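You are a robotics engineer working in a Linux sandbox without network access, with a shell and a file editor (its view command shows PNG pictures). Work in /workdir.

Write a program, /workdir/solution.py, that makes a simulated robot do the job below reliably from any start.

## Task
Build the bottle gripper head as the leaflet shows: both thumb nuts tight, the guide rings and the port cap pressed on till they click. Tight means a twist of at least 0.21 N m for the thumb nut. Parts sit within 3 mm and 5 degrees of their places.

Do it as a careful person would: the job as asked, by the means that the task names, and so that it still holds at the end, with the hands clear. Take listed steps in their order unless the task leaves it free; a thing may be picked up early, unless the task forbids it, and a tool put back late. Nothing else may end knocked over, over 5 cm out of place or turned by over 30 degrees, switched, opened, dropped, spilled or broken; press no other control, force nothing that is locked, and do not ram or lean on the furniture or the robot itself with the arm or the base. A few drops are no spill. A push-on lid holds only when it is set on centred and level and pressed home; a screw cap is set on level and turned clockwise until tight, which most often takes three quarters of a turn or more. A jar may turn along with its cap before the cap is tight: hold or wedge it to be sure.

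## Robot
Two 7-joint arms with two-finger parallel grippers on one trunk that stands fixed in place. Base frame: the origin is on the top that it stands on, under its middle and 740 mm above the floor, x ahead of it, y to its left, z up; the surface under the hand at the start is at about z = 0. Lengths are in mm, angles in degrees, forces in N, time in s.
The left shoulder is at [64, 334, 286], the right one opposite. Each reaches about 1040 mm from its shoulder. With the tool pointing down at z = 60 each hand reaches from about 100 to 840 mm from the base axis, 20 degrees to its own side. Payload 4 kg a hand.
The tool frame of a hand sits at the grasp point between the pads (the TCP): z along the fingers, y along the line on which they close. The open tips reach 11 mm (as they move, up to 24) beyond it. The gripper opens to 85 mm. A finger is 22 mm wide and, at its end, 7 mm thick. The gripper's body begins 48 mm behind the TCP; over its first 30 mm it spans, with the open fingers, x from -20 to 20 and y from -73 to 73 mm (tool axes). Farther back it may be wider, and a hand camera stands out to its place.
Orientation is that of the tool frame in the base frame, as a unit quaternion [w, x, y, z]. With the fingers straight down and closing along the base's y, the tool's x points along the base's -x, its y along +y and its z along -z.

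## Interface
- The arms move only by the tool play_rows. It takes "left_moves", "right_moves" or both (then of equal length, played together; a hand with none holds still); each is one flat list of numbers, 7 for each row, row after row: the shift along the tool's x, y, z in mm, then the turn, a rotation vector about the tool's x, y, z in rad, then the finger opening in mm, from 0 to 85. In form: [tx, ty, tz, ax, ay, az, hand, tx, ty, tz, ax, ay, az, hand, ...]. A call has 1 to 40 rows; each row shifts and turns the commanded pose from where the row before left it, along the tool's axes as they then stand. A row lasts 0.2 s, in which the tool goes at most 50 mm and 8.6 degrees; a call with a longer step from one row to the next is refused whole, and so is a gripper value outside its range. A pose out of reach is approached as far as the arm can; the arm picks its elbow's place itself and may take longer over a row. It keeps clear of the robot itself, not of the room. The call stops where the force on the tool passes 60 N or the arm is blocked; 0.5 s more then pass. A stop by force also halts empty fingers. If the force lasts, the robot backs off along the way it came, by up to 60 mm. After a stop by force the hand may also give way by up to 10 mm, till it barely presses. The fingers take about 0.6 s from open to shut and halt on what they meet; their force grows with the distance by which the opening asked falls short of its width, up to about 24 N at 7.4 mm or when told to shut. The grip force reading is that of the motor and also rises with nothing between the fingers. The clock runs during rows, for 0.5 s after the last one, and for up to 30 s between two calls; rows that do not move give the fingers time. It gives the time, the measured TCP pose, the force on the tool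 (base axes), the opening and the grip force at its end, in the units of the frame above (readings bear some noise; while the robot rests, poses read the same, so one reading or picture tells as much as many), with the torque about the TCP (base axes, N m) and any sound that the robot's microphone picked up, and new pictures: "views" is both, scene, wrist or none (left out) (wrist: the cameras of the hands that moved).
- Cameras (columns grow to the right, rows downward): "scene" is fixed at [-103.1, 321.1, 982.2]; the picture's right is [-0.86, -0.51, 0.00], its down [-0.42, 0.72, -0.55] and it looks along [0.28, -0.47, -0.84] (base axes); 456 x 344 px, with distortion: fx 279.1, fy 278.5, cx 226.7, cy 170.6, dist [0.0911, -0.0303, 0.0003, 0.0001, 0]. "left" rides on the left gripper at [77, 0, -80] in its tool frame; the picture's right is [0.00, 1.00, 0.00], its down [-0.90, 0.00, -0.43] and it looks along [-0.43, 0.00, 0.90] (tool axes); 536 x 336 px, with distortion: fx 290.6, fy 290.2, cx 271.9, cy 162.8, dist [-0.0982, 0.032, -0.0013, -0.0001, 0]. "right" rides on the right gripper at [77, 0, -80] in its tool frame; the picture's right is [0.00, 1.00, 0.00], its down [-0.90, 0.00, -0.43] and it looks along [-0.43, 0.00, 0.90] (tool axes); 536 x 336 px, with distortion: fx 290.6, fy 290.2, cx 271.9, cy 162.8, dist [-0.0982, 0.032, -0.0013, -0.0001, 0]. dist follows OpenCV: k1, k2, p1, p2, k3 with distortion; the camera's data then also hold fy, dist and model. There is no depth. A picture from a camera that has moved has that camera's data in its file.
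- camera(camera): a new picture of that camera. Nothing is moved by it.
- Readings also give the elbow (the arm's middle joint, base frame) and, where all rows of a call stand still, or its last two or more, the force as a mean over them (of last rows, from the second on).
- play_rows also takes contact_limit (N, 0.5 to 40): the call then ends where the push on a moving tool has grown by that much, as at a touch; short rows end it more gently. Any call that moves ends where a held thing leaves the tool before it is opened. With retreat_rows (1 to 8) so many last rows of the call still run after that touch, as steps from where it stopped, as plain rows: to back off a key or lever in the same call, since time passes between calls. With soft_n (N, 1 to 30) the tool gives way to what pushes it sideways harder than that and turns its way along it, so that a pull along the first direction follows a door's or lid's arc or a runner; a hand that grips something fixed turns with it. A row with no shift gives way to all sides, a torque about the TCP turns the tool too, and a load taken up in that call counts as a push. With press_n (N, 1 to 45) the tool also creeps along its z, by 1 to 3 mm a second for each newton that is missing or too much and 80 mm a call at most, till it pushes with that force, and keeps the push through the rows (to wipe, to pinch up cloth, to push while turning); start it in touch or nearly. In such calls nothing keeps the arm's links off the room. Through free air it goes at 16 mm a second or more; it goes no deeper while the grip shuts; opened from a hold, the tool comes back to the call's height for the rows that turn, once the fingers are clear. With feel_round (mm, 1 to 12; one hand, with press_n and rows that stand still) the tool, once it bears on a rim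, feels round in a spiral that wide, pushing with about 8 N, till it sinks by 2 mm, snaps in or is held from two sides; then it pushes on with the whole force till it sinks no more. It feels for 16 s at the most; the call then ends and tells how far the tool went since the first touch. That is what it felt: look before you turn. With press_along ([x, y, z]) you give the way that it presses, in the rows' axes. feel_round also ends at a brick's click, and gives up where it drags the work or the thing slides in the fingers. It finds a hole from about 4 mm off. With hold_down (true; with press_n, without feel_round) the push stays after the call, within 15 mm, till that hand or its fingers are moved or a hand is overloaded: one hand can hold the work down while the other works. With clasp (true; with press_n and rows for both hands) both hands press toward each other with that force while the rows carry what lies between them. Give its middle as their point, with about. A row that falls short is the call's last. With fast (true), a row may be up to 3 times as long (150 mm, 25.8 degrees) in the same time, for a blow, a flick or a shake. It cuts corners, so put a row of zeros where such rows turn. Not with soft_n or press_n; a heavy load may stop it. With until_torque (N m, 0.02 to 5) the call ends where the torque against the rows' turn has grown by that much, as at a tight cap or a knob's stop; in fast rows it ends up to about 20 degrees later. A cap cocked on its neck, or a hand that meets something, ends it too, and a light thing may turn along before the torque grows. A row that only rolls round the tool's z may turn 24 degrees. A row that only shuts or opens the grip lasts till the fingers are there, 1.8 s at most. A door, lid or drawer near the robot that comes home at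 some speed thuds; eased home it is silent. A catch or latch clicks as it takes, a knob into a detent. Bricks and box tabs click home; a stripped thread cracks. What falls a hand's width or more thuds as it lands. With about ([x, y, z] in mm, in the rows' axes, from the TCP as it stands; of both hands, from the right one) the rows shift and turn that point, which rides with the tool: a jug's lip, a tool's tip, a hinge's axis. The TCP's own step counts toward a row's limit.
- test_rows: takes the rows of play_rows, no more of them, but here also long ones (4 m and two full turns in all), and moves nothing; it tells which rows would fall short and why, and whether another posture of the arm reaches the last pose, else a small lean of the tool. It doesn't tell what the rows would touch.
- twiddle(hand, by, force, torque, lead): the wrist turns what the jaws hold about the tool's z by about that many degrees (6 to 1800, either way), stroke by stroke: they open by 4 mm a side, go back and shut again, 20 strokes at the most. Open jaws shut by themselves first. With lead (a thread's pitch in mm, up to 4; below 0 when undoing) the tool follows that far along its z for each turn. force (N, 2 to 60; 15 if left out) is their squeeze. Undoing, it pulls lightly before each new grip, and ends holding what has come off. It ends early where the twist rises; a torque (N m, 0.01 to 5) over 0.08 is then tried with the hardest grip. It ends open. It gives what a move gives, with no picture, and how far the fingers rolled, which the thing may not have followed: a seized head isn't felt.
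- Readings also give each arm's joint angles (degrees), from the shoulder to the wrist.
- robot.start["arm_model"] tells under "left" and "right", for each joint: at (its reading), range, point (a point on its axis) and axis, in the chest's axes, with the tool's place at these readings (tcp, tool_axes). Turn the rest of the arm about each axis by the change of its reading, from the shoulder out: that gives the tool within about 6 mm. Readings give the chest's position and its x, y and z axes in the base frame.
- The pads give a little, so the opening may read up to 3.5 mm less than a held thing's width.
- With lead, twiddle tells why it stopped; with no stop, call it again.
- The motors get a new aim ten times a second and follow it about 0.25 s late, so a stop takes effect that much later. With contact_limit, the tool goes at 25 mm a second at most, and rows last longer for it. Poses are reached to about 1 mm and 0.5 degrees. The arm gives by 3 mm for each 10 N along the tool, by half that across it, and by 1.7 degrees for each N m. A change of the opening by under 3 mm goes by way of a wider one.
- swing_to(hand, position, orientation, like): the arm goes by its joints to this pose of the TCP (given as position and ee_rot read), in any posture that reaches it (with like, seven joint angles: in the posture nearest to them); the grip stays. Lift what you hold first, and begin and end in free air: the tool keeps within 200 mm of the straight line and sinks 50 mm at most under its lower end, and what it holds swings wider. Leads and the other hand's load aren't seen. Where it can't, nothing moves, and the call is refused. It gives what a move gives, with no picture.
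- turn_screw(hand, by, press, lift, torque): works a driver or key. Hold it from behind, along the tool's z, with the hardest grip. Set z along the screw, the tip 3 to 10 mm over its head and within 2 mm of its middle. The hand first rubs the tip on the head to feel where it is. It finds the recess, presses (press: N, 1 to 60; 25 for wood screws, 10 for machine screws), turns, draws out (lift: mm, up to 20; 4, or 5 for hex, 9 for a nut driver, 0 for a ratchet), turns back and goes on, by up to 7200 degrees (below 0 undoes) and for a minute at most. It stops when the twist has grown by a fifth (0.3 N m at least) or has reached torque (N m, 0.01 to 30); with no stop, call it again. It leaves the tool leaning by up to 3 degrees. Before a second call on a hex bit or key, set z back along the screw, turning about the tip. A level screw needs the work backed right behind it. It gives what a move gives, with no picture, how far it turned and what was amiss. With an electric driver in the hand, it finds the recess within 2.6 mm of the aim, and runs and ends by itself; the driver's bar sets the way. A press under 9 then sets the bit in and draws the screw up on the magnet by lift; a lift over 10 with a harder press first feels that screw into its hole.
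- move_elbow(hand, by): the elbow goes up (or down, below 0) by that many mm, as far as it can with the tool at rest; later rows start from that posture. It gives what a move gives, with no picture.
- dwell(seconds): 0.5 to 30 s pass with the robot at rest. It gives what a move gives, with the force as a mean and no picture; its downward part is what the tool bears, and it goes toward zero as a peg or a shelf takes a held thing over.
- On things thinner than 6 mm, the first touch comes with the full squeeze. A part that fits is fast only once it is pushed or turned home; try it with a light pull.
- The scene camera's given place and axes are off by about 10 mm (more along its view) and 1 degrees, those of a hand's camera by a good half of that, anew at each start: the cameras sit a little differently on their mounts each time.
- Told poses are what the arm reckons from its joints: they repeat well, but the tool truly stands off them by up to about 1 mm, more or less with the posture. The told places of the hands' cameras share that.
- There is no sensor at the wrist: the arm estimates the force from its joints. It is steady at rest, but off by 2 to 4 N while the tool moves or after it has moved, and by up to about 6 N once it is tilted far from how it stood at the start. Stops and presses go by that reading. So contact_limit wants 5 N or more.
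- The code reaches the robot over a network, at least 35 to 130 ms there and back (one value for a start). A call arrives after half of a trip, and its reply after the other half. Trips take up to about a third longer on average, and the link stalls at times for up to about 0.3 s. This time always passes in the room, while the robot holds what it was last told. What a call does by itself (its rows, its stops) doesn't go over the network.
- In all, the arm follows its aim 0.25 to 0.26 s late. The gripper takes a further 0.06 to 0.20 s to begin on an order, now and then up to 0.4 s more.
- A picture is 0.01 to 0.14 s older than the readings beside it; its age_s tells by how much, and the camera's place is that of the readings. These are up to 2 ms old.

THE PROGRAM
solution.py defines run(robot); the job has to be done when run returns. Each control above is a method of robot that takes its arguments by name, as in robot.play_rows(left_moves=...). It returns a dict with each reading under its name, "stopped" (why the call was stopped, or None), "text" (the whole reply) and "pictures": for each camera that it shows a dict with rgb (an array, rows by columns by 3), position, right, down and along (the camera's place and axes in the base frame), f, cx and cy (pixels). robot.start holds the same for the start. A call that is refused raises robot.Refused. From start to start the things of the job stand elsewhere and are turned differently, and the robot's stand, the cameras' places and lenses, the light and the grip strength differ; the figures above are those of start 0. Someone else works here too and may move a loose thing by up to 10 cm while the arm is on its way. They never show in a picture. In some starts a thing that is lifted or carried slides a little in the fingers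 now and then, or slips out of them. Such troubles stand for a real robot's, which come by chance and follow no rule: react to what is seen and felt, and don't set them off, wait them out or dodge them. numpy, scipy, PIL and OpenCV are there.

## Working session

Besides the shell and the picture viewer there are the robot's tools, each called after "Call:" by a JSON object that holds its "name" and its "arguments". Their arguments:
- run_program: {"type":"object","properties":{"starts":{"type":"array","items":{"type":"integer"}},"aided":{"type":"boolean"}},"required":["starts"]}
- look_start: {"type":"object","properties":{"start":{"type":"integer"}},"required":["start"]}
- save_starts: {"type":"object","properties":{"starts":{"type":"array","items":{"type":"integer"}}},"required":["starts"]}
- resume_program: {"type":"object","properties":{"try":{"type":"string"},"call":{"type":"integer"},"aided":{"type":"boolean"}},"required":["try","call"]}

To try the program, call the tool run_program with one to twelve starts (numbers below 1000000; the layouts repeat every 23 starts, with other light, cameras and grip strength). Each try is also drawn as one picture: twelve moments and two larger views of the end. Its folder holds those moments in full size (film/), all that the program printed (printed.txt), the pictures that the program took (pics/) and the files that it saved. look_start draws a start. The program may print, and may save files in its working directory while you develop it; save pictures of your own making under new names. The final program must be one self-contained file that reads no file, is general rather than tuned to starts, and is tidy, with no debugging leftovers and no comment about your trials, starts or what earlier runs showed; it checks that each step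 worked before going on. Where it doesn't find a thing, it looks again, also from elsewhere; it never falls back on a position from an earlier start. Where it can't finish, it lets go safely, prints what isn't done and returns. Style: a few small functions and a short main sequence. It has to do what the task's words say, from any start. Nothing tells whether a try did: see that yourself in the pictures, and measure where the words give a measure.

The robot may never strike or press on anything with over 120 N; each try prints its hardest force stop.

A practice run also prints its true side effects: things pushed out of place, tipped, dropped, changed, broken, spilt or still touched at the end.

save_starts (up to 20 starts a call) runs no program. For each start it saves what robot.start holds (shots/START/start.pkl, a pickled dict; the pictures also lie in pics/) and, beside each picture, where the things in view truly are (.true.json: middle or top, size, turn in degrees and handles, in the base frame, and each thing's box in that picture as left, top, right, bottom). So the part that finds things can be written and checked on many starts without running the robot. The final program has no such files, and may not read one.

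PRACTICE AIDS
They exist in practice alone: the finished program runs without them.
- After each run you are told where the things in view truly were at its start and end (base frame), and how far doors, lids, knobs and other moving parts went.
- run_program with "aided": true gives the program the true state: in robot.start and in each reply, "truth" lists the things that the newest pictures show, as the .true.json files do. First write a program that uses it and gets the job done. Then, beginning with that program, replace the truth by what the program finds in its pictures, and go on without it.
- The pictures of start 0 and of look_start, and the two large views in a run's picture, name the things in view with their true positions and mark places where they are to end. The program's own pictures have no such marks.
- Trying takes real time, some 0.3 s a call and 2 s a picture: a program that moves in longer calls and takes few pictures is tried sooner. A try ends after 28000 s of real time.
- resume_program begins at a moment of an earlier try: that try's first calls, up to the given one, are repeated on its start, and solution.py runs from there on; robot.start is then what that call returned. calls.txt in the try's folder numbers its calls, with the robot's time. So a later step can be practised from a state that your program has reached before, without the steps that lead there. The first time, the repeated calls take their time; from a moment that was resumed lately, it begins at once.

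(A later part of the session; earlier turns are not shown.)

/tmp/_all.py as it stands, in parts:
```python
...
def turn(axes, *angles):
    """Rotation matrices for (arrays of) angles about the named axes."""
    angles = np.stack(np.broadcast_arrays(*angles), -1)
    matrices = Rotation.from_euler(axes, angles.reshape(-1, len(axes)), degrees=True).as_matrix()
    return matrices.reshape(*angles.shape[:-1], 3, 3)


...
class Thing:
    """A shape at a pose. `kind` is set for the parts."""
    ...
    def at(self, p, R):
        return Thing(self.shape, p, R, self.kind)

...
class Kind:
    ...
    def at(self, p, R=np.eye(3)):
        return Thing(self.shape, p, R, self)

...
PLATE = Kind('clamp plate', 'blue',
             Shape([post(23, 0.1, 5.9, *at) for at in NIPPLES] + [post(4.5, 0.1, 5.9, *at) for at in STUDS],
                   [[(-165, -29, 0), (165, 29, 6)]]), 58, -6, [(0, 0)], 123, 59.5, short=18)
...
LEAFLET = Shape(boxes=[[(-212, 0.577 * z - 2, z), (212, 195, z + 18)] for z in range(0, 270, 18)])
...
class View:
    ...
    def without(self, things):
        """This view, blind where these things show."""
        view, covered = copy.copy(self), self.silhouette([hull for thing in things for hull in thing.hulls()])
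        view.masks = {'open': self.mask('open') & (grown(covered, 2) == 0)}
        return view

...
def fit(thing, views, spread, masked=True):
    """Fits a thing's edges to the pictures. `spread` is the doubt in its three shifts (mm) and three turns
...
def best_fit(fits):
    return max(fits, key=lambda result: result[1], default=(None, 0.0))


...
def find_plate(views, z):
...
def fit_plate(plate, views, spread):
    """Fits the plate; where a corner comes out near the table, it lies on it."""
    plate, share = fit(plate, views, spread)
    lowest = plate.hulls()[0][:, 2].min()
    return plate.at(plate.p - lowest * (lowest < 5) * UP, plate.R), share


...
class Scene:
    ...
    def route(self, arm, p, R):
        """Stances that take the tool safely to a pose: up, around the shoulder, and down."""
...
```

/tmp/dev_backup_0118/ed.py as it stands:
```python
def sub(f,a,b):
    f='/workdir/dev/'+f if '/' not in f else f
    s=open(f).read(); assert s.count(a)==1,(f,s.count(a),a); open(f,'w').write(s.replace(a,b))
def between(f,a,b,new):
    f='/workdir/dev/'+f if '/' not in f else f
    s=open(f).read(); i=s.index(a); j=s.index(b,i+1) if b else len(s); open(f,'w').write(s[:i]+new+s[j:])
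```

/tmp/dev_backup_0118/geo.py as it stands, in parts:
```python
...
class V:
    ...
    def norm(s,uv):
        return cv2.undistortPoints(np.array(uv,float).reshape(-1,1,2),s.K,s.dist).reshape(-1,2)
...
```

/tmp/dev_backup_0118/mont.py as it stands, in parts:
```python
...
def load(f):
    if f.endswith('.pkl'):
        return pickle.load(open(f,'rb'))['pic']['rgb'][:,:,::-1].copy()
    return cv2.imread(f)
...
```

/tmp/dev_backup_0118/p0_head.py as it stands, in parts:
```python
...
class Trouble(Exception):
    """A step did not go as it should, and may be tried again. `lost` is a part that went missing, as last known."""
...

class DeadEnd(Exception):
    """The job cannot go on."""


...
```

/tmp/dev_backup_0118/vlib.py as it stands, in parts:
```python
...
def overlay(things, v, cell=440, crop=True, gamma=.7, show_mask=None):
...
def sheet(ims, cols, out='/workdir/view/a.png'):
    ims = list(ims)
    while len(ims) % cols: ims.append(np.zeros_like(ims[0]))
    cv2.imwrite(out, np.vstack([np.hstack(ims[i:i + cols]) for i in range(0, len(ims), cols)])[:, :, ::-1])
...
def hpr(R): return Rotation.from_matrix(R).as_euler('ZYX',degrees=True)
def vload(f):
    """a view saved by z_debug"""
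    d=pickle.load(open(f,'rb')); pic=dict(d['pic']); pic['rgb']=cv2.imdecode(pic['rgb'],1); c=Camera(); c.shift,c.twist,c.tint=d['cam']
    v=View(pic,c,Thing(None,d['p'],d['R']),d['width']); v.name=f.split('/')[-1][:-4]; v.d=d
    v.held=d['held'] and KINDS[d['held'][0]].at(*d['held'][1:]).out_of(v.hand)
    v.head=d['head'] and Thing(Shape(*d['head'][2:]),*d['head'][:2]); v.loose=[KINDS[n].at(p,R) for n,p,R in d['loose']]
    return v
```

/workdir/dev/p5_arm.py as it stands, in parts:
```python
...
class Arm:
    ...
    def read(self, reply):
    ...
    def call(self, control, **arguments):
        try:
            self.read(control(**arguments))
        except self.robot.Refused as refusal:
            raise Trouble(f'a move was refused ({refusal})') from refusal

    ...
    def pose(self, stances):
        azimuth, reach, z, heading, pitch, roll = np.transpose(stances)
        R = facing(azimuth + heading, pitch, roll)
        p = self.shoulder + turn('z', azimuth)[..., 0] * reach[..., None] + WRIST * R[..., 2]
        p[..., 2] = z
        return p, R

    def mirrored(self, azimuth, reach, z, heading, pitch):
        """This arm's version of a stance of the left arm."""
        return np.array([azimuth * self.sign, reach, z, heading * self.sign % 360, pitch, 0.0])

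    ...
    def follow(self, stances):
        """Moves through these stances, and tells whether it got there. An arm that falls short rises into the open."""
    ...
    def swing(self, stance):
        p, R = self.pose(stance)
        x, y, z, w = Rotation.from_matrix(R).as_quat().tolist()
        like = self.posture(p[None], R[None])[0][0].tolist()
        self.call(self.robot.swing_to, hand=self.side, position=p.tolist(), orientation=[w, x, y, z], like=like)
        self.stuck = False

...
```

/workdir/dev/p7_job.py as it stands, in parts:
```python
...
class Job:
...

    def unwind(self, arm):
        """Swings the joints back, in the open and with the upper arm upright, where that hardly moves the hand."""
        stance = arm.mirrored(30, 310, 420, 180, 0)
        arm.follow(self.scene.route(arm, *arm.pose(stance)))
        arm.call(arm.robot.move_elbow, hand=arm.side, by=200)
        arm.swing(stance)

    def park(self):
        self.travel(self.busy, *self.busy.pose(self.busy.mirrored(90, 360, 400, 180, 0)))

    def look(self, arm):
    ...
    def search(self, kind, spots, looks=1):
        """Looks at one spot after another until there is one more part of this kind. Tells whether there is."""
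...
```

Call:
{"name": "resume_program", "arguments": {"try": "042_start118", "call": 169, "aided": true}}

```text
start 118: the program ran to its end; ended at 320 s after 6 calls; force stops 0; side effects: head plate is still touched; picture: runs/044_start118/film.png
truly, at the start (base frame, mm): gripper bell middle [172.0, -55.0, 35.0], turned -14.0 degrees; rubber liner middle [18.0, -476.0, 26.0], turned -127.0 degrees; buffer ring middle [179.0, 398.0, 4.0], turned 176.0 degrees; gripper bell middle [209.0, 157.0, 35.0], turned -178.0 degrees; rubber liner middle [378.0, -212.0, 26.0], turned -90.0 degrees; buffer ring middle [323.0, -39.0, 4.0], turned 70.0 degrees; gripper bell middle [64.0, 115.0, 35.0], turned 53.0 degrees; rubber liner middle [373.0, -494.0, 26.0], turned 148.0 degrees; clamp plate middle [404.0, 22.0, 17.0], turned -91.0 degrees; guide ring middle [117.0, -239.0, 10.0], turned -169.0 degrees; guide ring middle [218.0, -579.0, 10.0], turned -96.0 degrees; guide ring middle [258.0, -305.0, 10.0], turned -104.0 degrees; thumb nut middle [192.0, -419.0, 14.0], turned 143.0 degrees; thumb nut middle [304.0, -470.0, 14.0], turned -156.0 degrees; port cap middle [416.0, -347.0, 12.0], turned 169.0 degrees; leaflet middle [555.0, -15.0, 133.0], turned -88.0 degrees
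truly, at the end (base frame, mm): gripper bell middle [265.0, -183.0, 88.0], turned -24.0 degrees; rubber liner middle [18.0, -476.0, 26.0], turned -127.0 degrees; gripper bell middle [265.0, -100.0, 88.0], turned -179.0 degrees; rubber liner middle [378.0, -212.0, 26.0], turned -90.0 degrees; gripper bell middle [265.0, -18.0, 88.0], turned 56.0 degrees; rubber liner middle [373.0, -494.0, 26.0], turned 148.0 degrees; clamp plate middle [276.0, -456.0, 403.0], turned 150.0 degrees; guide ring middle [117.0, -239.0, 10.0], turned -169.0 degrees; guide ring middle [218.0, -579.0, 10.0], turned -96.0 degrees; guide ring middle [258.0, -305.0, 10.0], turned -104.0 degrees; thumb nut middle [192.0, -419.0, 14.0], turned 143.0 degrees; thumb nut middle [304.0, -470.0, 14.0], turned -156.0 degrees; port cap middle [416.0, -347.0, 12.0], turned 169.0 degrees
[-135.6, -7.5, -92.2, 85.0, -7.4, 94.9, 12.5]
(30, 370, 420, 180, 0) a move was refused (it found no way there; nothing moved)
(30, 330, 420, 180, 0) a move was refused (it found no way there; nothing moved)
(30, 300, 420, 180, 0) ok [-35.3, -1.5, -4.8, 87.4, -0.1, 94.4, 0.4]
(30, 250, 420, 180, 0) ok [-28.4, -8.6, 1.6, 93.5, 0.3, 95.2, -0.1]
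(30, 370, 420, 180, 0) ok [-27.9, 7.8, 2.7, 77.3, -0.3, 95.0, 0.5]
(30, 250, 420, 180, 0) ok [-27.5, -8.8, 2.2, 93.7, 0.4, 95.0, -0.3]
sim 320 s, real 14 s, cpu 0 s, calls 4
```

```bash
cd /workdir; python3 - <<'E'
exec(open('dev/ed.py').read())
sub('p0_head.py','''class DeadEnd(Exception):''','''class Refusal(Trouble):
    """The robot declined a move, and nothing moved."""


class DeadEnd(Exception):''')
sub('p5_arm.py',"raise Trouble(f'a move was refused","raise Refusal(f'a move was refused")
between('p7_job.py','    def unwind(self, arm):','    def park(self):','''    def unwind(self, arm):
        """Swings the joints back, in the open and with the upper arm nearly upright, where that hardly moves the hand.
        The upper arm should end leaning to the side that it leans to now."""
        arm.follow(self.scene.route(arm, *arm.pose(arm.mirrored(30, 310, 420, 180, 0))))
        arm.call(arm.robot.move_elbow, hand=arm.side, by=200)
        for outward in np.copysign(25, arm.joints[1]) * np.array([1, 2, -1]):
            with contextlib.suppress(Refusal):
                return arm.swing(arm.mirrored(30, 310 + outward, 420, 180, 0))

''')
E
sed -n 128,168p runs/042_start118/calls.txt | tr '\n' ';'; echo; python3 - <<'E'
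import glob,json,cv2,numpy as np
ims=[]
for f in sorted(glob.glob('/workdir/runs/042_start118/pics/1[3-8]*.png')):
    j=json.load(open(f[:-4]+'.json')); print(f[-14:], np.round(j['position']))
    im=cv2.imread(f); cv2.putText(im,f[-14:],(2,12),0,.45,(0,0,255)); ims.append(im)
ims=ims[:12]
while len(ims)%3: ims.append(ims[0]*0)
cv2.imwrite('/workdir/view/a.png',np.vstack([np.hstack(ims[i:i+3]) for i in range(0,len(ims),3)]))
E
```

```text
128 228.1 s play_rows;129 228.9 s play_rows;130 230.9 s play_rows;131 232.3 s play_rows;132 233.5 s play_rows;133 233.6 s camera;134 236.7 s play_rows;135 238.0 s play_rows;136 238.2 s camera;137 240.2 s play_rows;138 242.3 s play_rows;139 243.7 s play_rows;140 244.9 s play_rows;141 246.9 s play_rows;142 247.0 s camera;143 248.4 s play_rows;144 249.3 s play_rows;145 250.1 s play_rows;146 251.2 s play_rows;147 268.4 s play_rows;148 269.5 s play_rows;149 270.7 s play_rows;150 273.9 s play_rows;151 277.0 s play_rows;152 278.7 s play_rows;153 280.3 s play_rows;154 281.5 s play_rows;155 281.6 s camera;156 284.9 s play_rows;157 286.3 s play_rows;158 286.4 s camera;159 290.1 s play_rows;160 290.2 s camera;161 292.1 s play_rows;162 295.2 s play_rows;163 295.3 s camera;164 297.5 s play_rows;165 299.6 s play_rows;166 300.9 s play_rows;167 302.1 s play_rows;168 308.4 s play_rows;
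/134_right.png [331.  20. 266.]
/141_right.png [332.  20. 268.]
/145_right.png [202.  27. 205.]
/151_right.png [ 307. -110.  257.]
/159_right.png [ 307. -108.  259.]
/162_right.png [404. 100. 176.]
/169_right.png [356. -23. 269.]
/183_right.png [255. 255. 169.]
/187_right.png [202.   9. 367.]
/189_right.png [306. -85. 391.]
```

View /workdir/view/a.png

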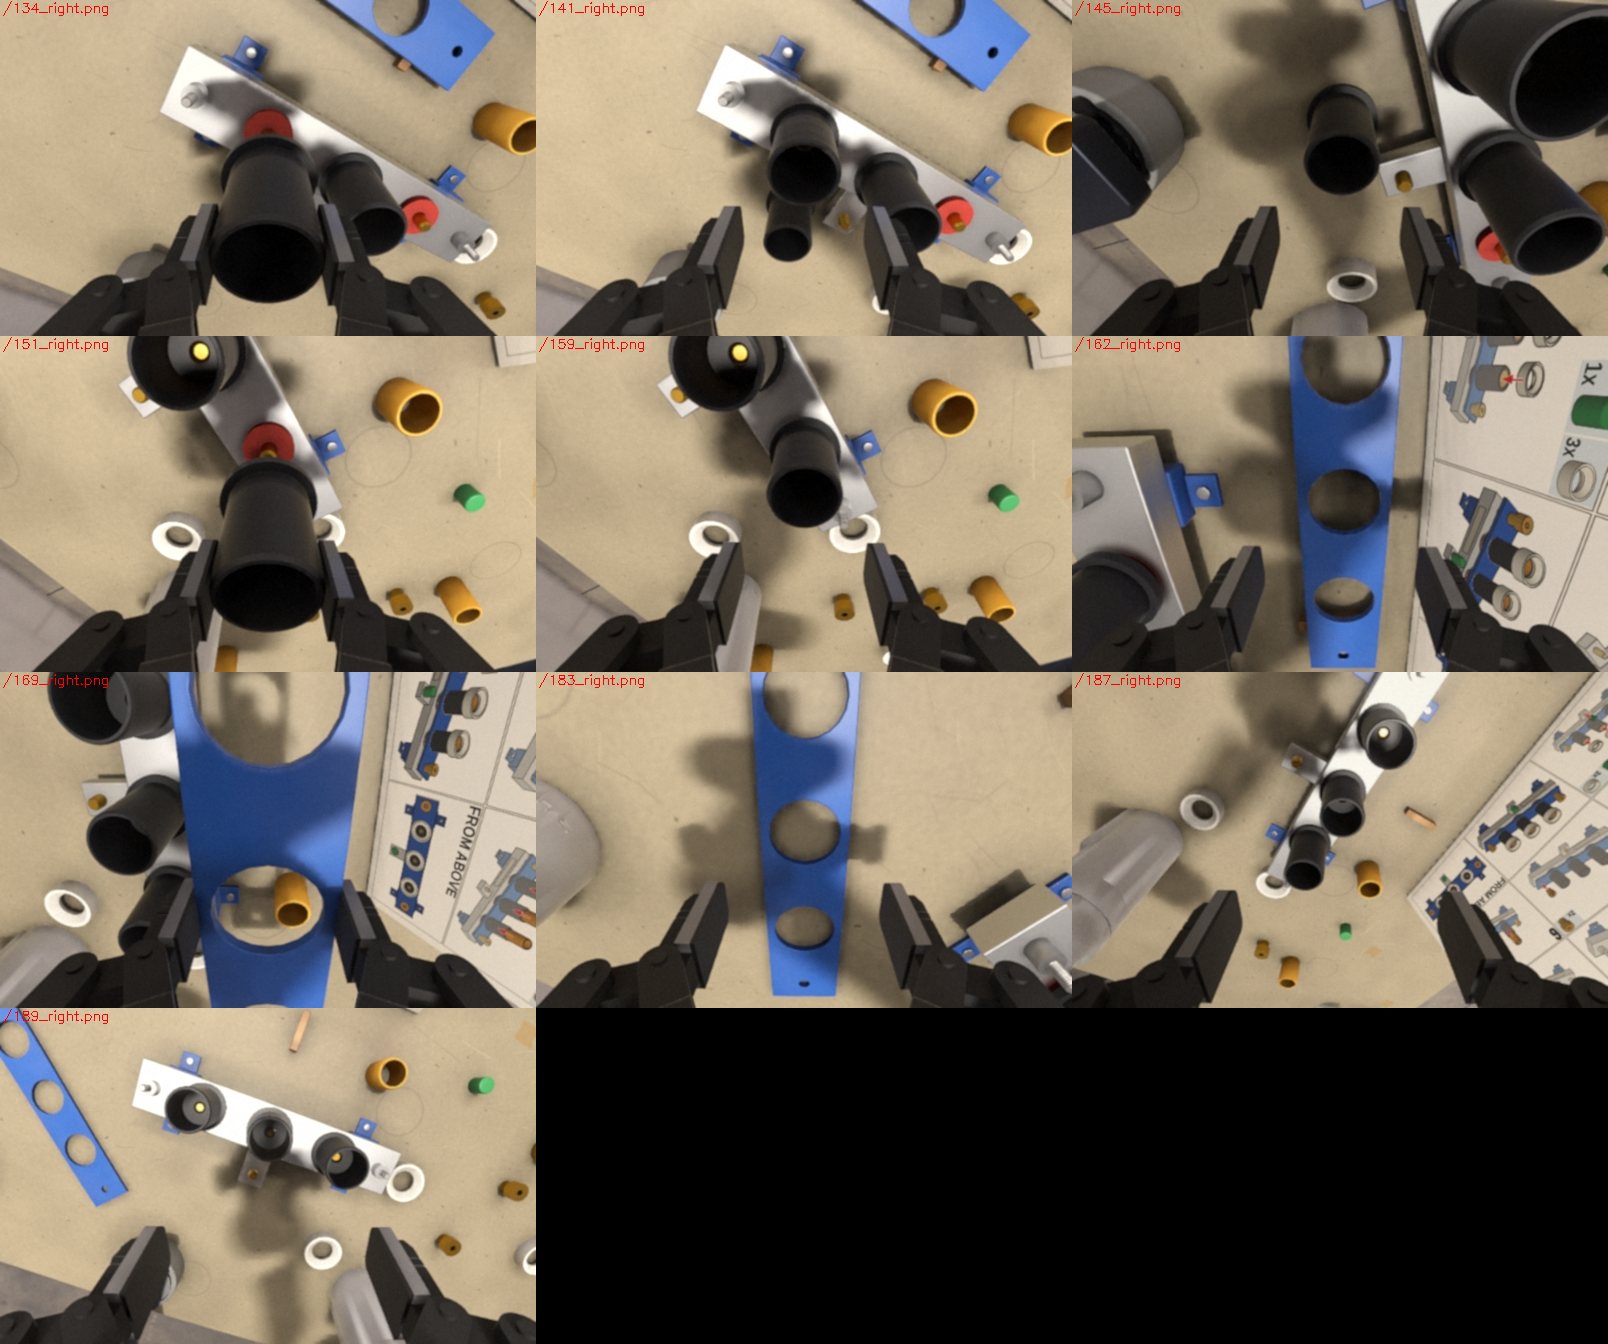

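```bash
cd /workdir; python3 - <<'E'
import glob,re,collections
n=collections.Counter()
for f in sorted(glob.glob('runs/03[34589]_start*/log.txt')):
    L=open(f).read().split('\n'); kind=None
    for i,l in enumerate(L):
        m=re.search(r'MOUNT \((.*?),',l)
        if m: kind=m[1]
        if 'INSERT' in l: n[kind]+=1; j=i
        if 'feel_round' in l:
            print(f[5:-8],kind, re.sub(r' +',' ',l[l.index('}')+1:])[:22], '|', l[l.index(' j '):][18:200])
            for k in L[j:i]:
                if 'fit in' in k: print('       ',re.sub(r'<.*>','',k)[8:])
print(n)
E
```

```text
Traceback (most recent call last):
  File "<stdin>", line 10, in <module>
ValueError: substring not found
```

```bash
cd /workdir; python3 - <<'E'
import glob,re,collections
n=collections.Counter()
for f in sorted(glob.glob('runs/03[34589]_start*/log.txt')):
    L=open(f).read().split('\n'); kind=None
    for i,l in enumerate(L):
        m=re.search(r'MOUNT \((.*?),',l)
        if m: kind=m[1]
        if 'INSERT' in l: n[kind]+=1; j=i
        if 'feel_round' in l:
            print(f[5:-8],kind, re.sub(r' +',' ',l[l.index('}')+1:])[:22], '|', l[l.index(' Tz '):][28:200], '=>', 'FAIL' if any('TROUBLE' in k for k in L[i:i+5]) else 'ok')
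            for k in L[j:i]:
                if 'fit in' in k and 'plate' in kind: print('       ',re.sub(r'<.*>','',k)[8:])
print(n)
E
```

```text
033_start46 buffer ring  [ 264.2 -119.4 71.5]  |  right tool went since the first touch: [-1.2, 0.2, 0.2] | stopped in row 3 (right hand): it sank and bears again, or is held from two sides; the commanded pose is now the  => ok
033_start48 buffer ring  [ 265.1 -218.5 70.7]  | ght tool went since the first touch: [-0.8, -0.4, -0.8] => ok
033_start48 buffer ring  [ 265.5 -382.5 71.3]  | e right tool went since the first touch: [0.2, 1.0, -0.1] | stopped in row 3 (right hand): it sank and bears again, or is held from two sides; the commanded pose is now the => ok
033_start48 port cap  [ 206.5 -300.4 72.8]  | e left tool went since the first touch: [3.6, 1.0, -12.6] | heard: snap | stopped in row 3 (left hand): it sank and bears again, or is held from two sides; the commanded po => ok
033_start53 thumb nut  [248.3 21.8 112.2] [6 |  left tool went since the first touch: [0.4, -0.5, -4.9] | stopped in row 3 (left hand): it sank and bears again, or is held from two sides; the commanded pose is now the m => ok
033_start55 thumb nut  [264.6 53.4 113.5] [- | ht tool went since the first touch: [-0.1, 0.0, -1.2] => ok
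033_start56 buffer ring  [ 265. -100.3 68.9] [ | e right tool went since the first touch: [-1.2, 0.3, -22.6] | stopped in row 3 (right hand): it sank and bears again, or is held from two sides; the commanded pose is now t => ok
034_start61 buffer ring  [ 273.2 -281.1 75.9]  |  left tool went since the first touch: [0.9, 1.3, -22.6] | stopped in row 3 (left hand): it sank and bears again, or is held from two sides; the commanded pose is now the m => ok
034_start62 thumb nut  [ 263.6 -446. 112.9]  | e right tool went since the first touch: [-0.2, 0.4, -0.2] | stopped in row 3 (right hand): it sank and bears again, or is held from two sides; the commanded pose is now th => ok
034_start63 buffer ring  [265.4 1.2 73.5] [70. | left tool went since the first touch: [-0.2, 2.0, -22.5] | stopped in row 3 (left hand): it sank and bears again, or is held from two sides; the commanded pose is now the m => ok
034_start63 thumb nut  [265.1 147.9 112.8] [ | left tool went since the first touch: [0.5, 1.5, -3.5] | stopped in row 3 (left hand): it sank and bears again, or is held from two sides; the commanded pose is now the mea => ok
034_start67 buffer ring  [265.4 200. 71. ] [12 | t tool went since the first touch: [0.0, -0.1, -0.1] => ok
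034_start68 buffer ring  [ 165.3 -101.8 71.5]  |  left tool went since the first touch: [0.8, -1.2, -0.2] | stopped in row 3 (left hand): it sank and bears again, or is held from two sides; the commanded pose is now the m => ok
034_start68 buffer ring  [ 162.6 -180.5 71.2]  |  left tool went since the first touch: [-0.6, 1.2, -0.1] | stopped in row 3 (left hand): it sank and bears again, or is held from two sides; the commanded pose is now the m => ok
034_start69 thumb nut  [265.2 -52.7 112.6] [ |  right tool went since the first touch: [-0.4, -0.8, -2.7] | stopped in row 3 (right hand): it sank and bears again, or is held from two sides; the commanded pose is now th => ok
035_start72 clamp plate  [ 264.3 -100.1 80. ]  |  right tool went since the first touch: [-1.7, -0.7, -52.3] | stopped in row 3 (right hand): it sank and bears again, or is held from two sides; the commanded pose is now t => ok
          fit in check_grip  moved [-0.  -0.6 -0.3] [-0.6  0.1  0.1] share 0.71
          fit in measure_head  moved [-0.2 -0.2  0. ] [ 0.  0. -0.] share 0.59
035_start75 buffer ring  [ 266. -384.2 70.4] [ | e right tool went since the first touch: [0.0, -1.5, -1.3] | stopped in row 3 (right hand): it sank and bears again, or is held from two sides; the commanded pose is now th => ok
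035_start78 buffer ring  [265.1 200.1 69.9] [- |  right tool went since the first touch: [0.1, -1.2, -0.2] | stopped in row 3 (right hand): it sank and bears again, or is held from two sides; the commanded pose is now the => ok
035_start80 gripper bell  [214.6 -55. 133.3] [1 |  tool went since the first touch: [-1.8, -2.6, -1.3] => FAIL
035_start80 gripper bell  [215.7 -54.9 118.5] [ | e left tool went since the first touch: [-0.6, -2.1, -16.0] | stopped in row 3 (left hand): it sank and bears again, or is held from two sides; the commanded pose is now th => ok
038_start81 buffer ring  [264.6 -99.5 69.6] [- | P the right tool went since the first touch: [-1.3, 0.9, -1.7] | stopped in row 3 (right hand): it sank and bears again, or is held from two sides; the commanded pose is no => ok
038_start84 buffer ring  [ 264.5 -201.3 70.8]  | P the right tool went since the first touch: [-0.4, -0.8, -21.3] | stopped in row 3 (right hand): it sank and bears again, or is held from two sides; the commanded pose is  => ok
038_start85 buffer ring  [ 265.9 -384.5 71. ]  | TOP the right tool went since the first touch: [-0.5, -1.3, -1.3] | stopped in row 3 (right hand): it sank and bears again, or is held from two sides; the commanded pose is => ok
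038_start85 thumb nut  [ 264.9 -446.2 111.9] | OP the right tool went since the first touch: [-2.3, -0.2, -3.5] | stopped in row 3 (right hand): it sank and bears again, or is held from two sides; the commanded pose is  => ok
038_start86 buffer ring  [263.9 0.6 69.5] [-12 | OP the right tool went since the first touch: [-0.8, 1.1, -3.0] | stopped in row 3 (right hand): it sank and bears again, or is held from two sides; the commanded pose is n => ok
038_start89 buffer ring  [214.1 -31.2 68.8] [1 |  the left tool went since the first touch: [-0.3, 0.7, -13.9] | stopped in row 3 (left hand): it sank and bears again, or is held from two sides; the commanded pose is now  => ok
038_start89 thumb nut  [214.9 197.3 111. ] [ | P the right tool went since the first touch: [1.3, 0.1, -4.6] | stopped in row 3 (right hand): it sank and bears again, or is held from two sides; the commanded pose is now => ok
038_start91 buffer ring  [165.4 -17.9 70.4] [1 | P the left tool went since the first touch: [0.7, -0.6, -22.3] | stopped in row 3 (left hand): it sank and bears again, or is held from two sides; the commanded pose is now => ok
038_start92 buffer ring  [ 264.8 -118.4 71. ]  | P the right tool went since the first touch: [-0.3, 0.1, -22.0] | stopped in row 3 (right hand): it sank and bears again, or is held from two sides; the commanded pose is n => ok
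038_start98 buffer ring  [ 265.4 -385.4 73.4]  | OP the right tool went since the first touch: [-0.6, -1.1, -0.4] | stopped in row 3 (right hand): it sank and bears again, or is held from two sides; the commanded pose is  => ok
039_start104 buffer ring  [ 263.9 -183.2 70. ]  |  the right tool went since the first touch: [-0.8, 0.1, -1.0] | stopped in row 3 (right hand): it sank and bears again, or is held from two sides; the commanded pose is now => ok
039_start104 thumb nut  [ 264.5 -247.5 112.7] | OP the right tool went since the first touch: [-1.3, 0.9, -3.4] | stopped in row 3 (right hand): it sank and bears again, or is held from two sides; the commanded pose is n => ok
039_start106 buffer ring  [ 265.8 -200. 68.9] [ | P the right tool went since the first touch: [0.3, 0.1, -1.3] | stopped in row 3 (right hand): it sank and bears again, or is held from two sides; the commanded pose is now => ok
039_start106 buffer ring  [ 265.4 -117.5 69.8]  | OP the right tool went since the first touch: [-0.3, -0.2, -22.8] | stopped in row 3 (right hand): it sank and bears again, or is held from two sides; the commanded pose is => ok
039_start110 buffer ring  [266. 282.8 71. ] [-1 | left tool went since the first touch: [0.9, 1.1, -0.6] => ok
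039_start110 thumb nut  [265.7 348.1 111.9] [ | OP the right tool went since the first touch: [1.1, 1.5, -3.8] | stopped in row 3 (right hand): it sank and bears again, or is held from two sides; the commanded pose is no => ok
039_start111 buffer ring  [265.8 200.1 70. ] [- | OP the right tool went since the first touch: [-0.5, -2.1, -22.9] | stopped in row 3 (right hand): it sank and bears again, or is held from two sides; the commanded pose is => ok
039_start111 buffer ring  [265.2 283.2 70.1] [- | he left tool went since the first touch: [-0.7, 1.1, -0.5] | stopped in row 3 (left hand): it sank and bears again, or is held from two sides; the commanded pose is now the => ok
039_start111 buffer ring  [264. 117.2 70.8] [80 |  the left tool went since the first touch: [-1.3, 0.0, -0.5] | stopped in row 3 (left hand): it sank and bears again, or is held from two sides; the commanded pose is now t => ok
039_start112 gripper bell  [218.6 -36.5 120.4] [ | P the left tool went since the first touch: [2.1, -2.6, -16.0] | stopped in row 3 (left hand): it sank and bears again, or is held from two sides; the commanded pose is now => ok
039_start83 buffer ring  [ 264.6 -116.8 70.5]  | OP the right tool went since the first touch: [-0.6, 0.7, -0.4] | stopped in row 3 (right hand): it sank and bears again, or is held from two sides; the commanded pose is n => ok
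039_start98 port cap  [ 204.1 -299.9 71.5]  | OP the left tool went since the first touch: [2.4, -0.7, -10.9] | stopped in row 3 (left hand): it sank and bears again, or is held from two sides; the commanded pose is no => ok
Counter({'buffer ring': 179, 'gripper bell': 176, 'guide ring': 151, 'rubber liner': 150, 'thumb nut': 103, 'clamp plate': 54, 'port cap': 49})
```

```bash
cd /workdir; cat > /tmp/t30.py <<'E'
import pickle,glob,sys
for r in sys.argv[1:]:
    last=None
    for f in sorted(glob.glob(f'runs/{r}/v*.pkl')):
        d=pickle.load(open(f,'rb'))
        t=[t for t in d['truth'] or [] if 'plate' in t['name']]
        s=(t[0]['centre'],t[0]['yaw'],t[0].get('tilt')) if t else None
        if int(f[-7:-4])>16 or 'start106' in r:
            if s!=last and s: print(); print(r,s,end=' '); last=s
            print(f[-7:-4]+d['tag'][:2]+('' if s else '-'),end=' ')
    print()
E
python3 /tmp/t30.py 041_start106 039_start106 035_start75 034_start66 033_start52 039_start107 039_start98 038_start103 | cut -c1-330
```

```text
041_start106 ([271.0, -200.0, 117.0], -90.0, 42) 001 002sh 
041_start106 ([276.0, -200.0, 115.0], -90.0, 55) 003se 004se 005se 006se 007se 008se 009se 010se 011pi 012sh 013sh 
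041_start106 ([341.0, -204.0, 14.0], -91.0, 172) 014se 015se 016pi 017sh 018sh 019sh 020se 021se 022se 023se 024pi 

039_start106 ([426.0, -47.0, 15.0], -98.0, 13) 001su 002su 003su 004su 005su 006su 007su 008su 009su 010su 011su 012su 013su 014su 015su 016su 017pi 018in 019sh 020pi 021in 022sh 023pi 024in 025sh 026pi 027sh 028sh 029sh 030un 031un 032pi 033in 034sh 035pi 036in 037sh 038pi 039in 040sh 041pi 
039_start106 ([451.0, 18.0, 3.0], -97.0, 0) 042sh 043sh 044sh 045se 046se 047pi 
039_start106 ([355.0, -200.0, 181.0], -90.0, 0) 048in 
039_start106 ([271.0, -200.0, 117.0], -90.0, 42) 049sh 
039_start106 ([361.0, -135.0, 59.0], -28.0, 74) 050se 051se 052se 053se 054se 055se 056se 057se 058se 059se 060se 061se 062se 063se 064se 065se 066sh 067sh 068sh 069se 070se 071se 072se 073sh 074sh 075sh 076se 077se 078se 079se 080sh 081sh 082sh 083se 084se 085se 086se 087sh 088sh 089sh 090se 091se 092se 093se 094sh 095sh 096sh 

035_start75 ([418.0, -160.0, 16.0], -94.0, 19) 017pi 018in 019sh 020pi 021in 022sh 023pi 024in 025sh 026pi 027in 028sh 029pi 030in 031sh 032pi 033in 034sh 035pi 
035_start75 ([422.0, -160.0, 29.0], -91.0, 90) 036sh 037sh 038sh 039se 040se 041se 042se 043se 044pi 045sh 046sh 047sh 048se 049se 050se 051se 052se 053se 054se 055se 056se 057se 058se 059se 060se 061se 062se 063se 064se 065se 066se 067pi 068sh 069sh 070sh 071se 072se 073se 074se 075pi 076sh 077sh 078sh 079se 080se 081se 082se 0

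034_start66 ([359.0, 135.0, 14.0], -89.0, 13) 017pi 018in 019sh 020pi 021in 022sh 023pi 024in 025sh 026pi 027in 028sh 029pi 030in 031sh 032pi 033in 034sh 035pi 
034_start66 ([361.0, 399.0, 3.0], 0.0, 0) 036pi 
034_start66 ([316.0, 118.0, 12.0], -104.0, 19) 037sh 038sh 039sh 040se 041se 042pi 
034_start66 ([354.0, 344.0, 10.0], 13.0, 165) 043sh 044sh 045sh 046se 047se 048pi 049sh 050sh 051sh 052se 053se 054sh 055sh 056sh 057se 058se 059se 060se 061sh 062sh 063sh 064se 065se 066se 067se 068sh 069sh 070sh 071se 072se 073se 074se 075sh 076sh 077sh 078se 079se 080se 081se 082sh 083sh 084sh 085se 086se 087se 088se 089sh 09

033_start52 ([418.0, -160.0, 16.0], -94.0, 19) 017pi 018in 019sh 020pi 021in 022sh 023pi 024in 025sh 026pi 027sh 028sh 029sh 030se 031se 032pi 033in 034sh 035pi 036in 037sh 038pi 039in 040sh 041pi 
033_start52 ([201.0, -120.0, 25.0], -167.0, 52) 042sh 043sh 044sh 045se 046se 047se 048se 049se 050se 051pi 052sh 053sh 054sh 055se 056se 057se 058se 059se 060sh 061sh 062sh 063se 064se 065se 066se 067pi 068sh 069sh 070sh 071se 072se 073se 074se 075se 076se 077se 078se 079se 080se 081pi 082sh 083sh 084sh 085se 086se 087se 088se 

039_start107 ([371.0, -117.0, 16.0], -97.0, 12) 017pi 018sh 019sh 020sh 021se 022se 023pi 024in 025sh 026pi 027in 028sh 029pi 030sh 031sh 032sh 033se 034se 035pi 036in 037sh 038pi 039in 040sh 041pi 042in 043sh 044pi 045in 046sh 047pi 
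039_start107 ([440.0, 161.0, 3.0], 0.0, 0) 048pi 
039_start107 ([430.0, 118.0, 3.0], -13.0, 0) 049sh 050sh 051sh 052se 053se 054pi 
039_start107 ([354.0, -200.0, 181.0], -90.0, 0) 055in 
039_start107 ([265.0, -201.0, 62.0], -90.0, 0) 056pi 057in 058sh 059ti 060pi 061in 062sh 063ti 064pi 065in 066sh 067pi 068in 069sh 070pi 071in 072sh 073pi 074in 075sh 076pi 077in 078sh 079pi 080in 081sh 082pi 083sh 084sh 085sh 086pi 087in 088sh 

039_start98 ([418.0, -160.0, 16.0], -94.0, 19) 017pi 018in 019sh 020pi 021in 022sh 023pi 024in 025sh 026pi 027in 028sh 029pi 030in 031sh 032pi 033in 034sh 035pi 
039_start98 ([239.0, 0.0, 3.0], -135.0, 0) 036pi 
039_start98 ([348.0, -146.0, 12.0], -98.0, 3) 037sh 038sh 039sh 040se 041se 042se 043se 044pi 
039_start98 ([356.0, -299.0, 181.0], -90.0, 1) 045in 
039_start98 ([265.0, -300.0, 62.0], -90.0, 0) 046pi 047in 048sh 049ti 050pi 051in 052sh 053ti 054pi 055in 056sh 057pi 058in 059sh 060pi 061in 062sh 063pi 064in 065sh 066pi 067un 068sh 069pi 070in 071sh 072pi 073pi 074in 075sh 

038_start103 ([308.0, 20.0, 12.0], -97.0, 19) 017pi 018in 019sh 020pi 021in 022sh 023pi 024in 025sh 026pi 027in 028sh 029pi 030in 031sh 032pi 033in 034sh 035pi 
038_start103 ([521.0, -401.0, 3.0], -135.0, 0) 036pi 
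038_start103 ([519.0, -398.0, 3.0], -135.0, 0) 037sh 038sh 039un 040se 041se 042pi 
038_start103 ([304.0, -50.0, 178.0], -90.0, 0) 043in 
038_start103 ([214.0, -50.0, 62.0], -90.0, 0) 044pi 045in 046sh 047ti 048pi 049in 050sh 051ti 052pi 053in 054sh 055pi 056in 057sh 058pi 059in 060sh 061pi 062in 063sh 064pi 065in 066sh 067pi 068in 069sh 070pi 071in 072sh 
```

```bash
cd /workdir; cat > /tmp/tp.py <<'E'
def find_tipped_plate(views, spot):
    """The plate in any pose near a spot: along the line of cells that are blue in all views, at every roll."""
    cells = spot + np.mgrid[-300:301:6, -300:301:6, 3:160:6].reshape(3, -1).T
    seen, blue = (sum(view.read(name, cells) for view in views) for name in ('open', 'blue'))
    cells = near = cells[(blue > 1) & (blue == seen)]
    for _ in range(4):
        if len(near) < 40:
            return None, 0.0
        middle = np.median(near, 0)
        axis = np.linalg.eigh(np.cov(near.T))[1][:, -1]
        near = cells[np.linalg.norm(np.cross(cells - middle, axis), axis=1) < 40]
    R = turn('ZY', *np.degrees([np.arctan2(axis[1], axis[0]), -np.arcsin(axis[2])]))
    rough = [fit(PLATE.at(middle + along * axis, R @ turn('x', roll)), views, [8, 5, 5, 7, 2, 2])
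             for along in range(-72, 73, 24) for roll in range(-80, 90, 20)]
    rough.sort(key=lambda result: -result[1])
    return best_fit([fit_plate(plate, views, [3, 2, 2, 4, 1, 1]) for plate, _ in rough[:5]])
E
cat > /tmp/t31.py <<'E'
import warnings; warnings.filterwarnings('ignore')
exec(open('dev/vlib.py').read()); exec(open('/tmp/tp.py').read())
ims=[]
for r,groups,spot in [('041_start106',[(3,4),(5,6),(3,4,5,6),(14,15),(20,21)],(354,-200,0)),('039_start106',[(50,51),(52,53),(50,51,52,53),(45,46)],(354,-200,0)),('035_start75',[(39,40),(41,42),(39,40,41,42)],(418,-160,0)),('033_start52',[(45,46),(47,48),(45,46,47,48)],(250,-130,0)),('034_start66',[(40,41),(46,47)],(330,250,0))]:
    for g in groups:
        vs=[vload(f'runs/{r}/v{n:03d}.pkl') for n in g]
        tr=[t for t in vs[-1].d['truth'] if 'plate' in t['name']][0]
        vw=[v.without([Thing(LEAFLET,*x) for x in v.d['fixed']]) for v in vs]
        t=time.time(); pl,sh=find_tipped_plate(vw,np.array(spot,float)); t=time.time()-t
        old,osh=best_fit([find_plate(vs, z) for z in (5,25,50)])
        print(r,g,tr['centre'],tr['yaw'],tr.get('tilt'),'| new',pl and (pl.middle().round(),hpr(pl.R).round()),'%.2f %.0fs'%(sh,t),'| old',old and (old.middle().round(),hpr(old.R).round()),'%.2f'%osh,flush=True)
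        ims.append(overlay([pl] if pl else [vs[0].head],vs[0],400,False))
sheet(ims,4)
E
python3 /tmp/t31.py
```

```text
041_start106 (3, 4) [276.0, -200.0, 115.0] -90.0 55 | new (array([ 263., -200.,   90.]), array([-88.,  -4., -22.])) 0.41 4s | old (array([ 194., -282.,   13.]), array([90., -1., 17.])) 0.21
041_start106 (5, 6) [276.0, -200.0, 115.0] -90.0 55 | new (array([ 261., -189.,  102.]), array([88., -2., 67.])) 0.30 5s | old (array([ 185., -324.,   23.]), array([88., -2., -2.])) 0.21
041_start106 (3, 4, 5, 6) [276.0, -200.0, 115.0] -90.0 55 | new (array([ 276., -200.,  115.]), array([90.,  0., 55.])) 0.87 9s | old (array([137., -59.,  12.]), array([141.,  -3.,  -0.])) 0.20
041_start106 (14, 15) [341.0, -204.0, 14.0] -91.0 172 | new (array([ 360., -319.,  146.]), array([157., -58.,  19.])) 0.51 4s | old (array([ 341., -203.,   20.]), array([90.,  0., -5.])) 0.67
041_start106 (20, 21) [341.0, -204.0, 14.0] -91.0 172 | new (array([ 341., -204.,   19.]), array([89.,  1., -8.])) 0.70 4s | old (array([ 341., -204.,   19.]), array([89.,  1., -8.])) 0.69
039_start106 (50, 51) [361.0, -135.0, 59.0] -28.0 74 | new (array([ 361., -135.,   59.]), array([152., -11.,  74.])) 0.80 5s | old (array([ 354., -138.,   24.]), array([146.,   2., -16.])) 0.30
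039_start106 (52, 53) [361.0, -135.0, 59.0] -28.0 74 | new (array([ 353., -129.,   44.]), array([151.,  -5.,  78.])) 0.56 5s | old (array([ 268., -101.,   29.]), array([151.,  -5.,  15.])) 0.29
039_start106 (50, 51, 52, 53) [361.0, -135.0, 59.0] -28.0 74 | new (array([ 361., -135.,   59.]), array([152., -11.,  74.])) 0.81 9s | old (array([ 434., -172.,   52.]), array([161.,   2., -16.])) 0.27
039_start106 (45, 46) [451.0, 18.0, 3.0] -97.0 0 | new (array([452.,  19.,   3.]), array([-98.,   0.,  -0.])) 0.97 4s | old (array([452.,  19.,   3.]), array([82., -0.,  0.])) 0.95
035_start75 (39, 40) [422.0, -160.0, 29.0] -91.0 90 | new (array([ 422., -159.,   30.]), array([-92.,   0., -90.])) 0.94 4s | old (array([ 406., -165.,   32.]), array([88., -0., 19.])) 0.28
035_start75 (41, 42) [422.0, -160.0, 29.0] -91.0 90 | new (array([ 421., -159.,   29.]), array([-92.,   0., -90.])) 0.86 4s | old (array([410., -70.,  47.]), array([89., -0., 12.])) 0.32
035_start75 (39, 40, 41, 42) [422.0, -160.0, 29.0] -91.0 90 | new (array([424., -76.,  30.]), array([-92.,   0., -90.])) 0.64 9s | old (array([ 849., -426.,    6.]), array([51., -0., -5.])) 0.40
033_start52 (45, 46) [201.0, -120.0, 25.0] -167.0 52 | new (array([ 201., -120.,   25.]), array([-167.,    0.,   52.])) 0.83 4s | old (array([ 207., -128.,    9.]), array([13., -1., -8.])) 0.35
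033_start52 (47, 48) [201.0, -120.0, 25.0] -167.0 52 | new (array([ 201., -120.,   25.]), array([-167.,   -0.,   52.])) 0.78 5s | old (array([ 201., -120.,   25.]), array([ 13.,  -0., -25.])) 0.40
033_start52 (45, 46, 47, 48) [201.0, -120.0, 25.0] -167.0 52 | new (array([ 201., -120.,   25.]), array([-167.,    0.,   52.])) 0.81 10s | old (array([ 204., -125.,   17.]), array([ 13.,  -1., -25.])) 0.36
034_start66 (40, 41) [316.0, 118.0, 12.0] -104.0 19 | new (array([347., 220., 143.]), array([-98., -57.,  -7.])) 0.30 4s | old (array([317., 118.,  13.]), array([ 76.,   0., -19.])) 0.87
034_start66 (46, 47) [354.0, 344.0, 10.0] 13.0 165 | new (array([354., 345.,  11.]), array([-167.,   -0.,   15.])) 0.93 4s | old (array([355., 345.,  11.]), array([ 13.,   0., -15.])) 0.83
```

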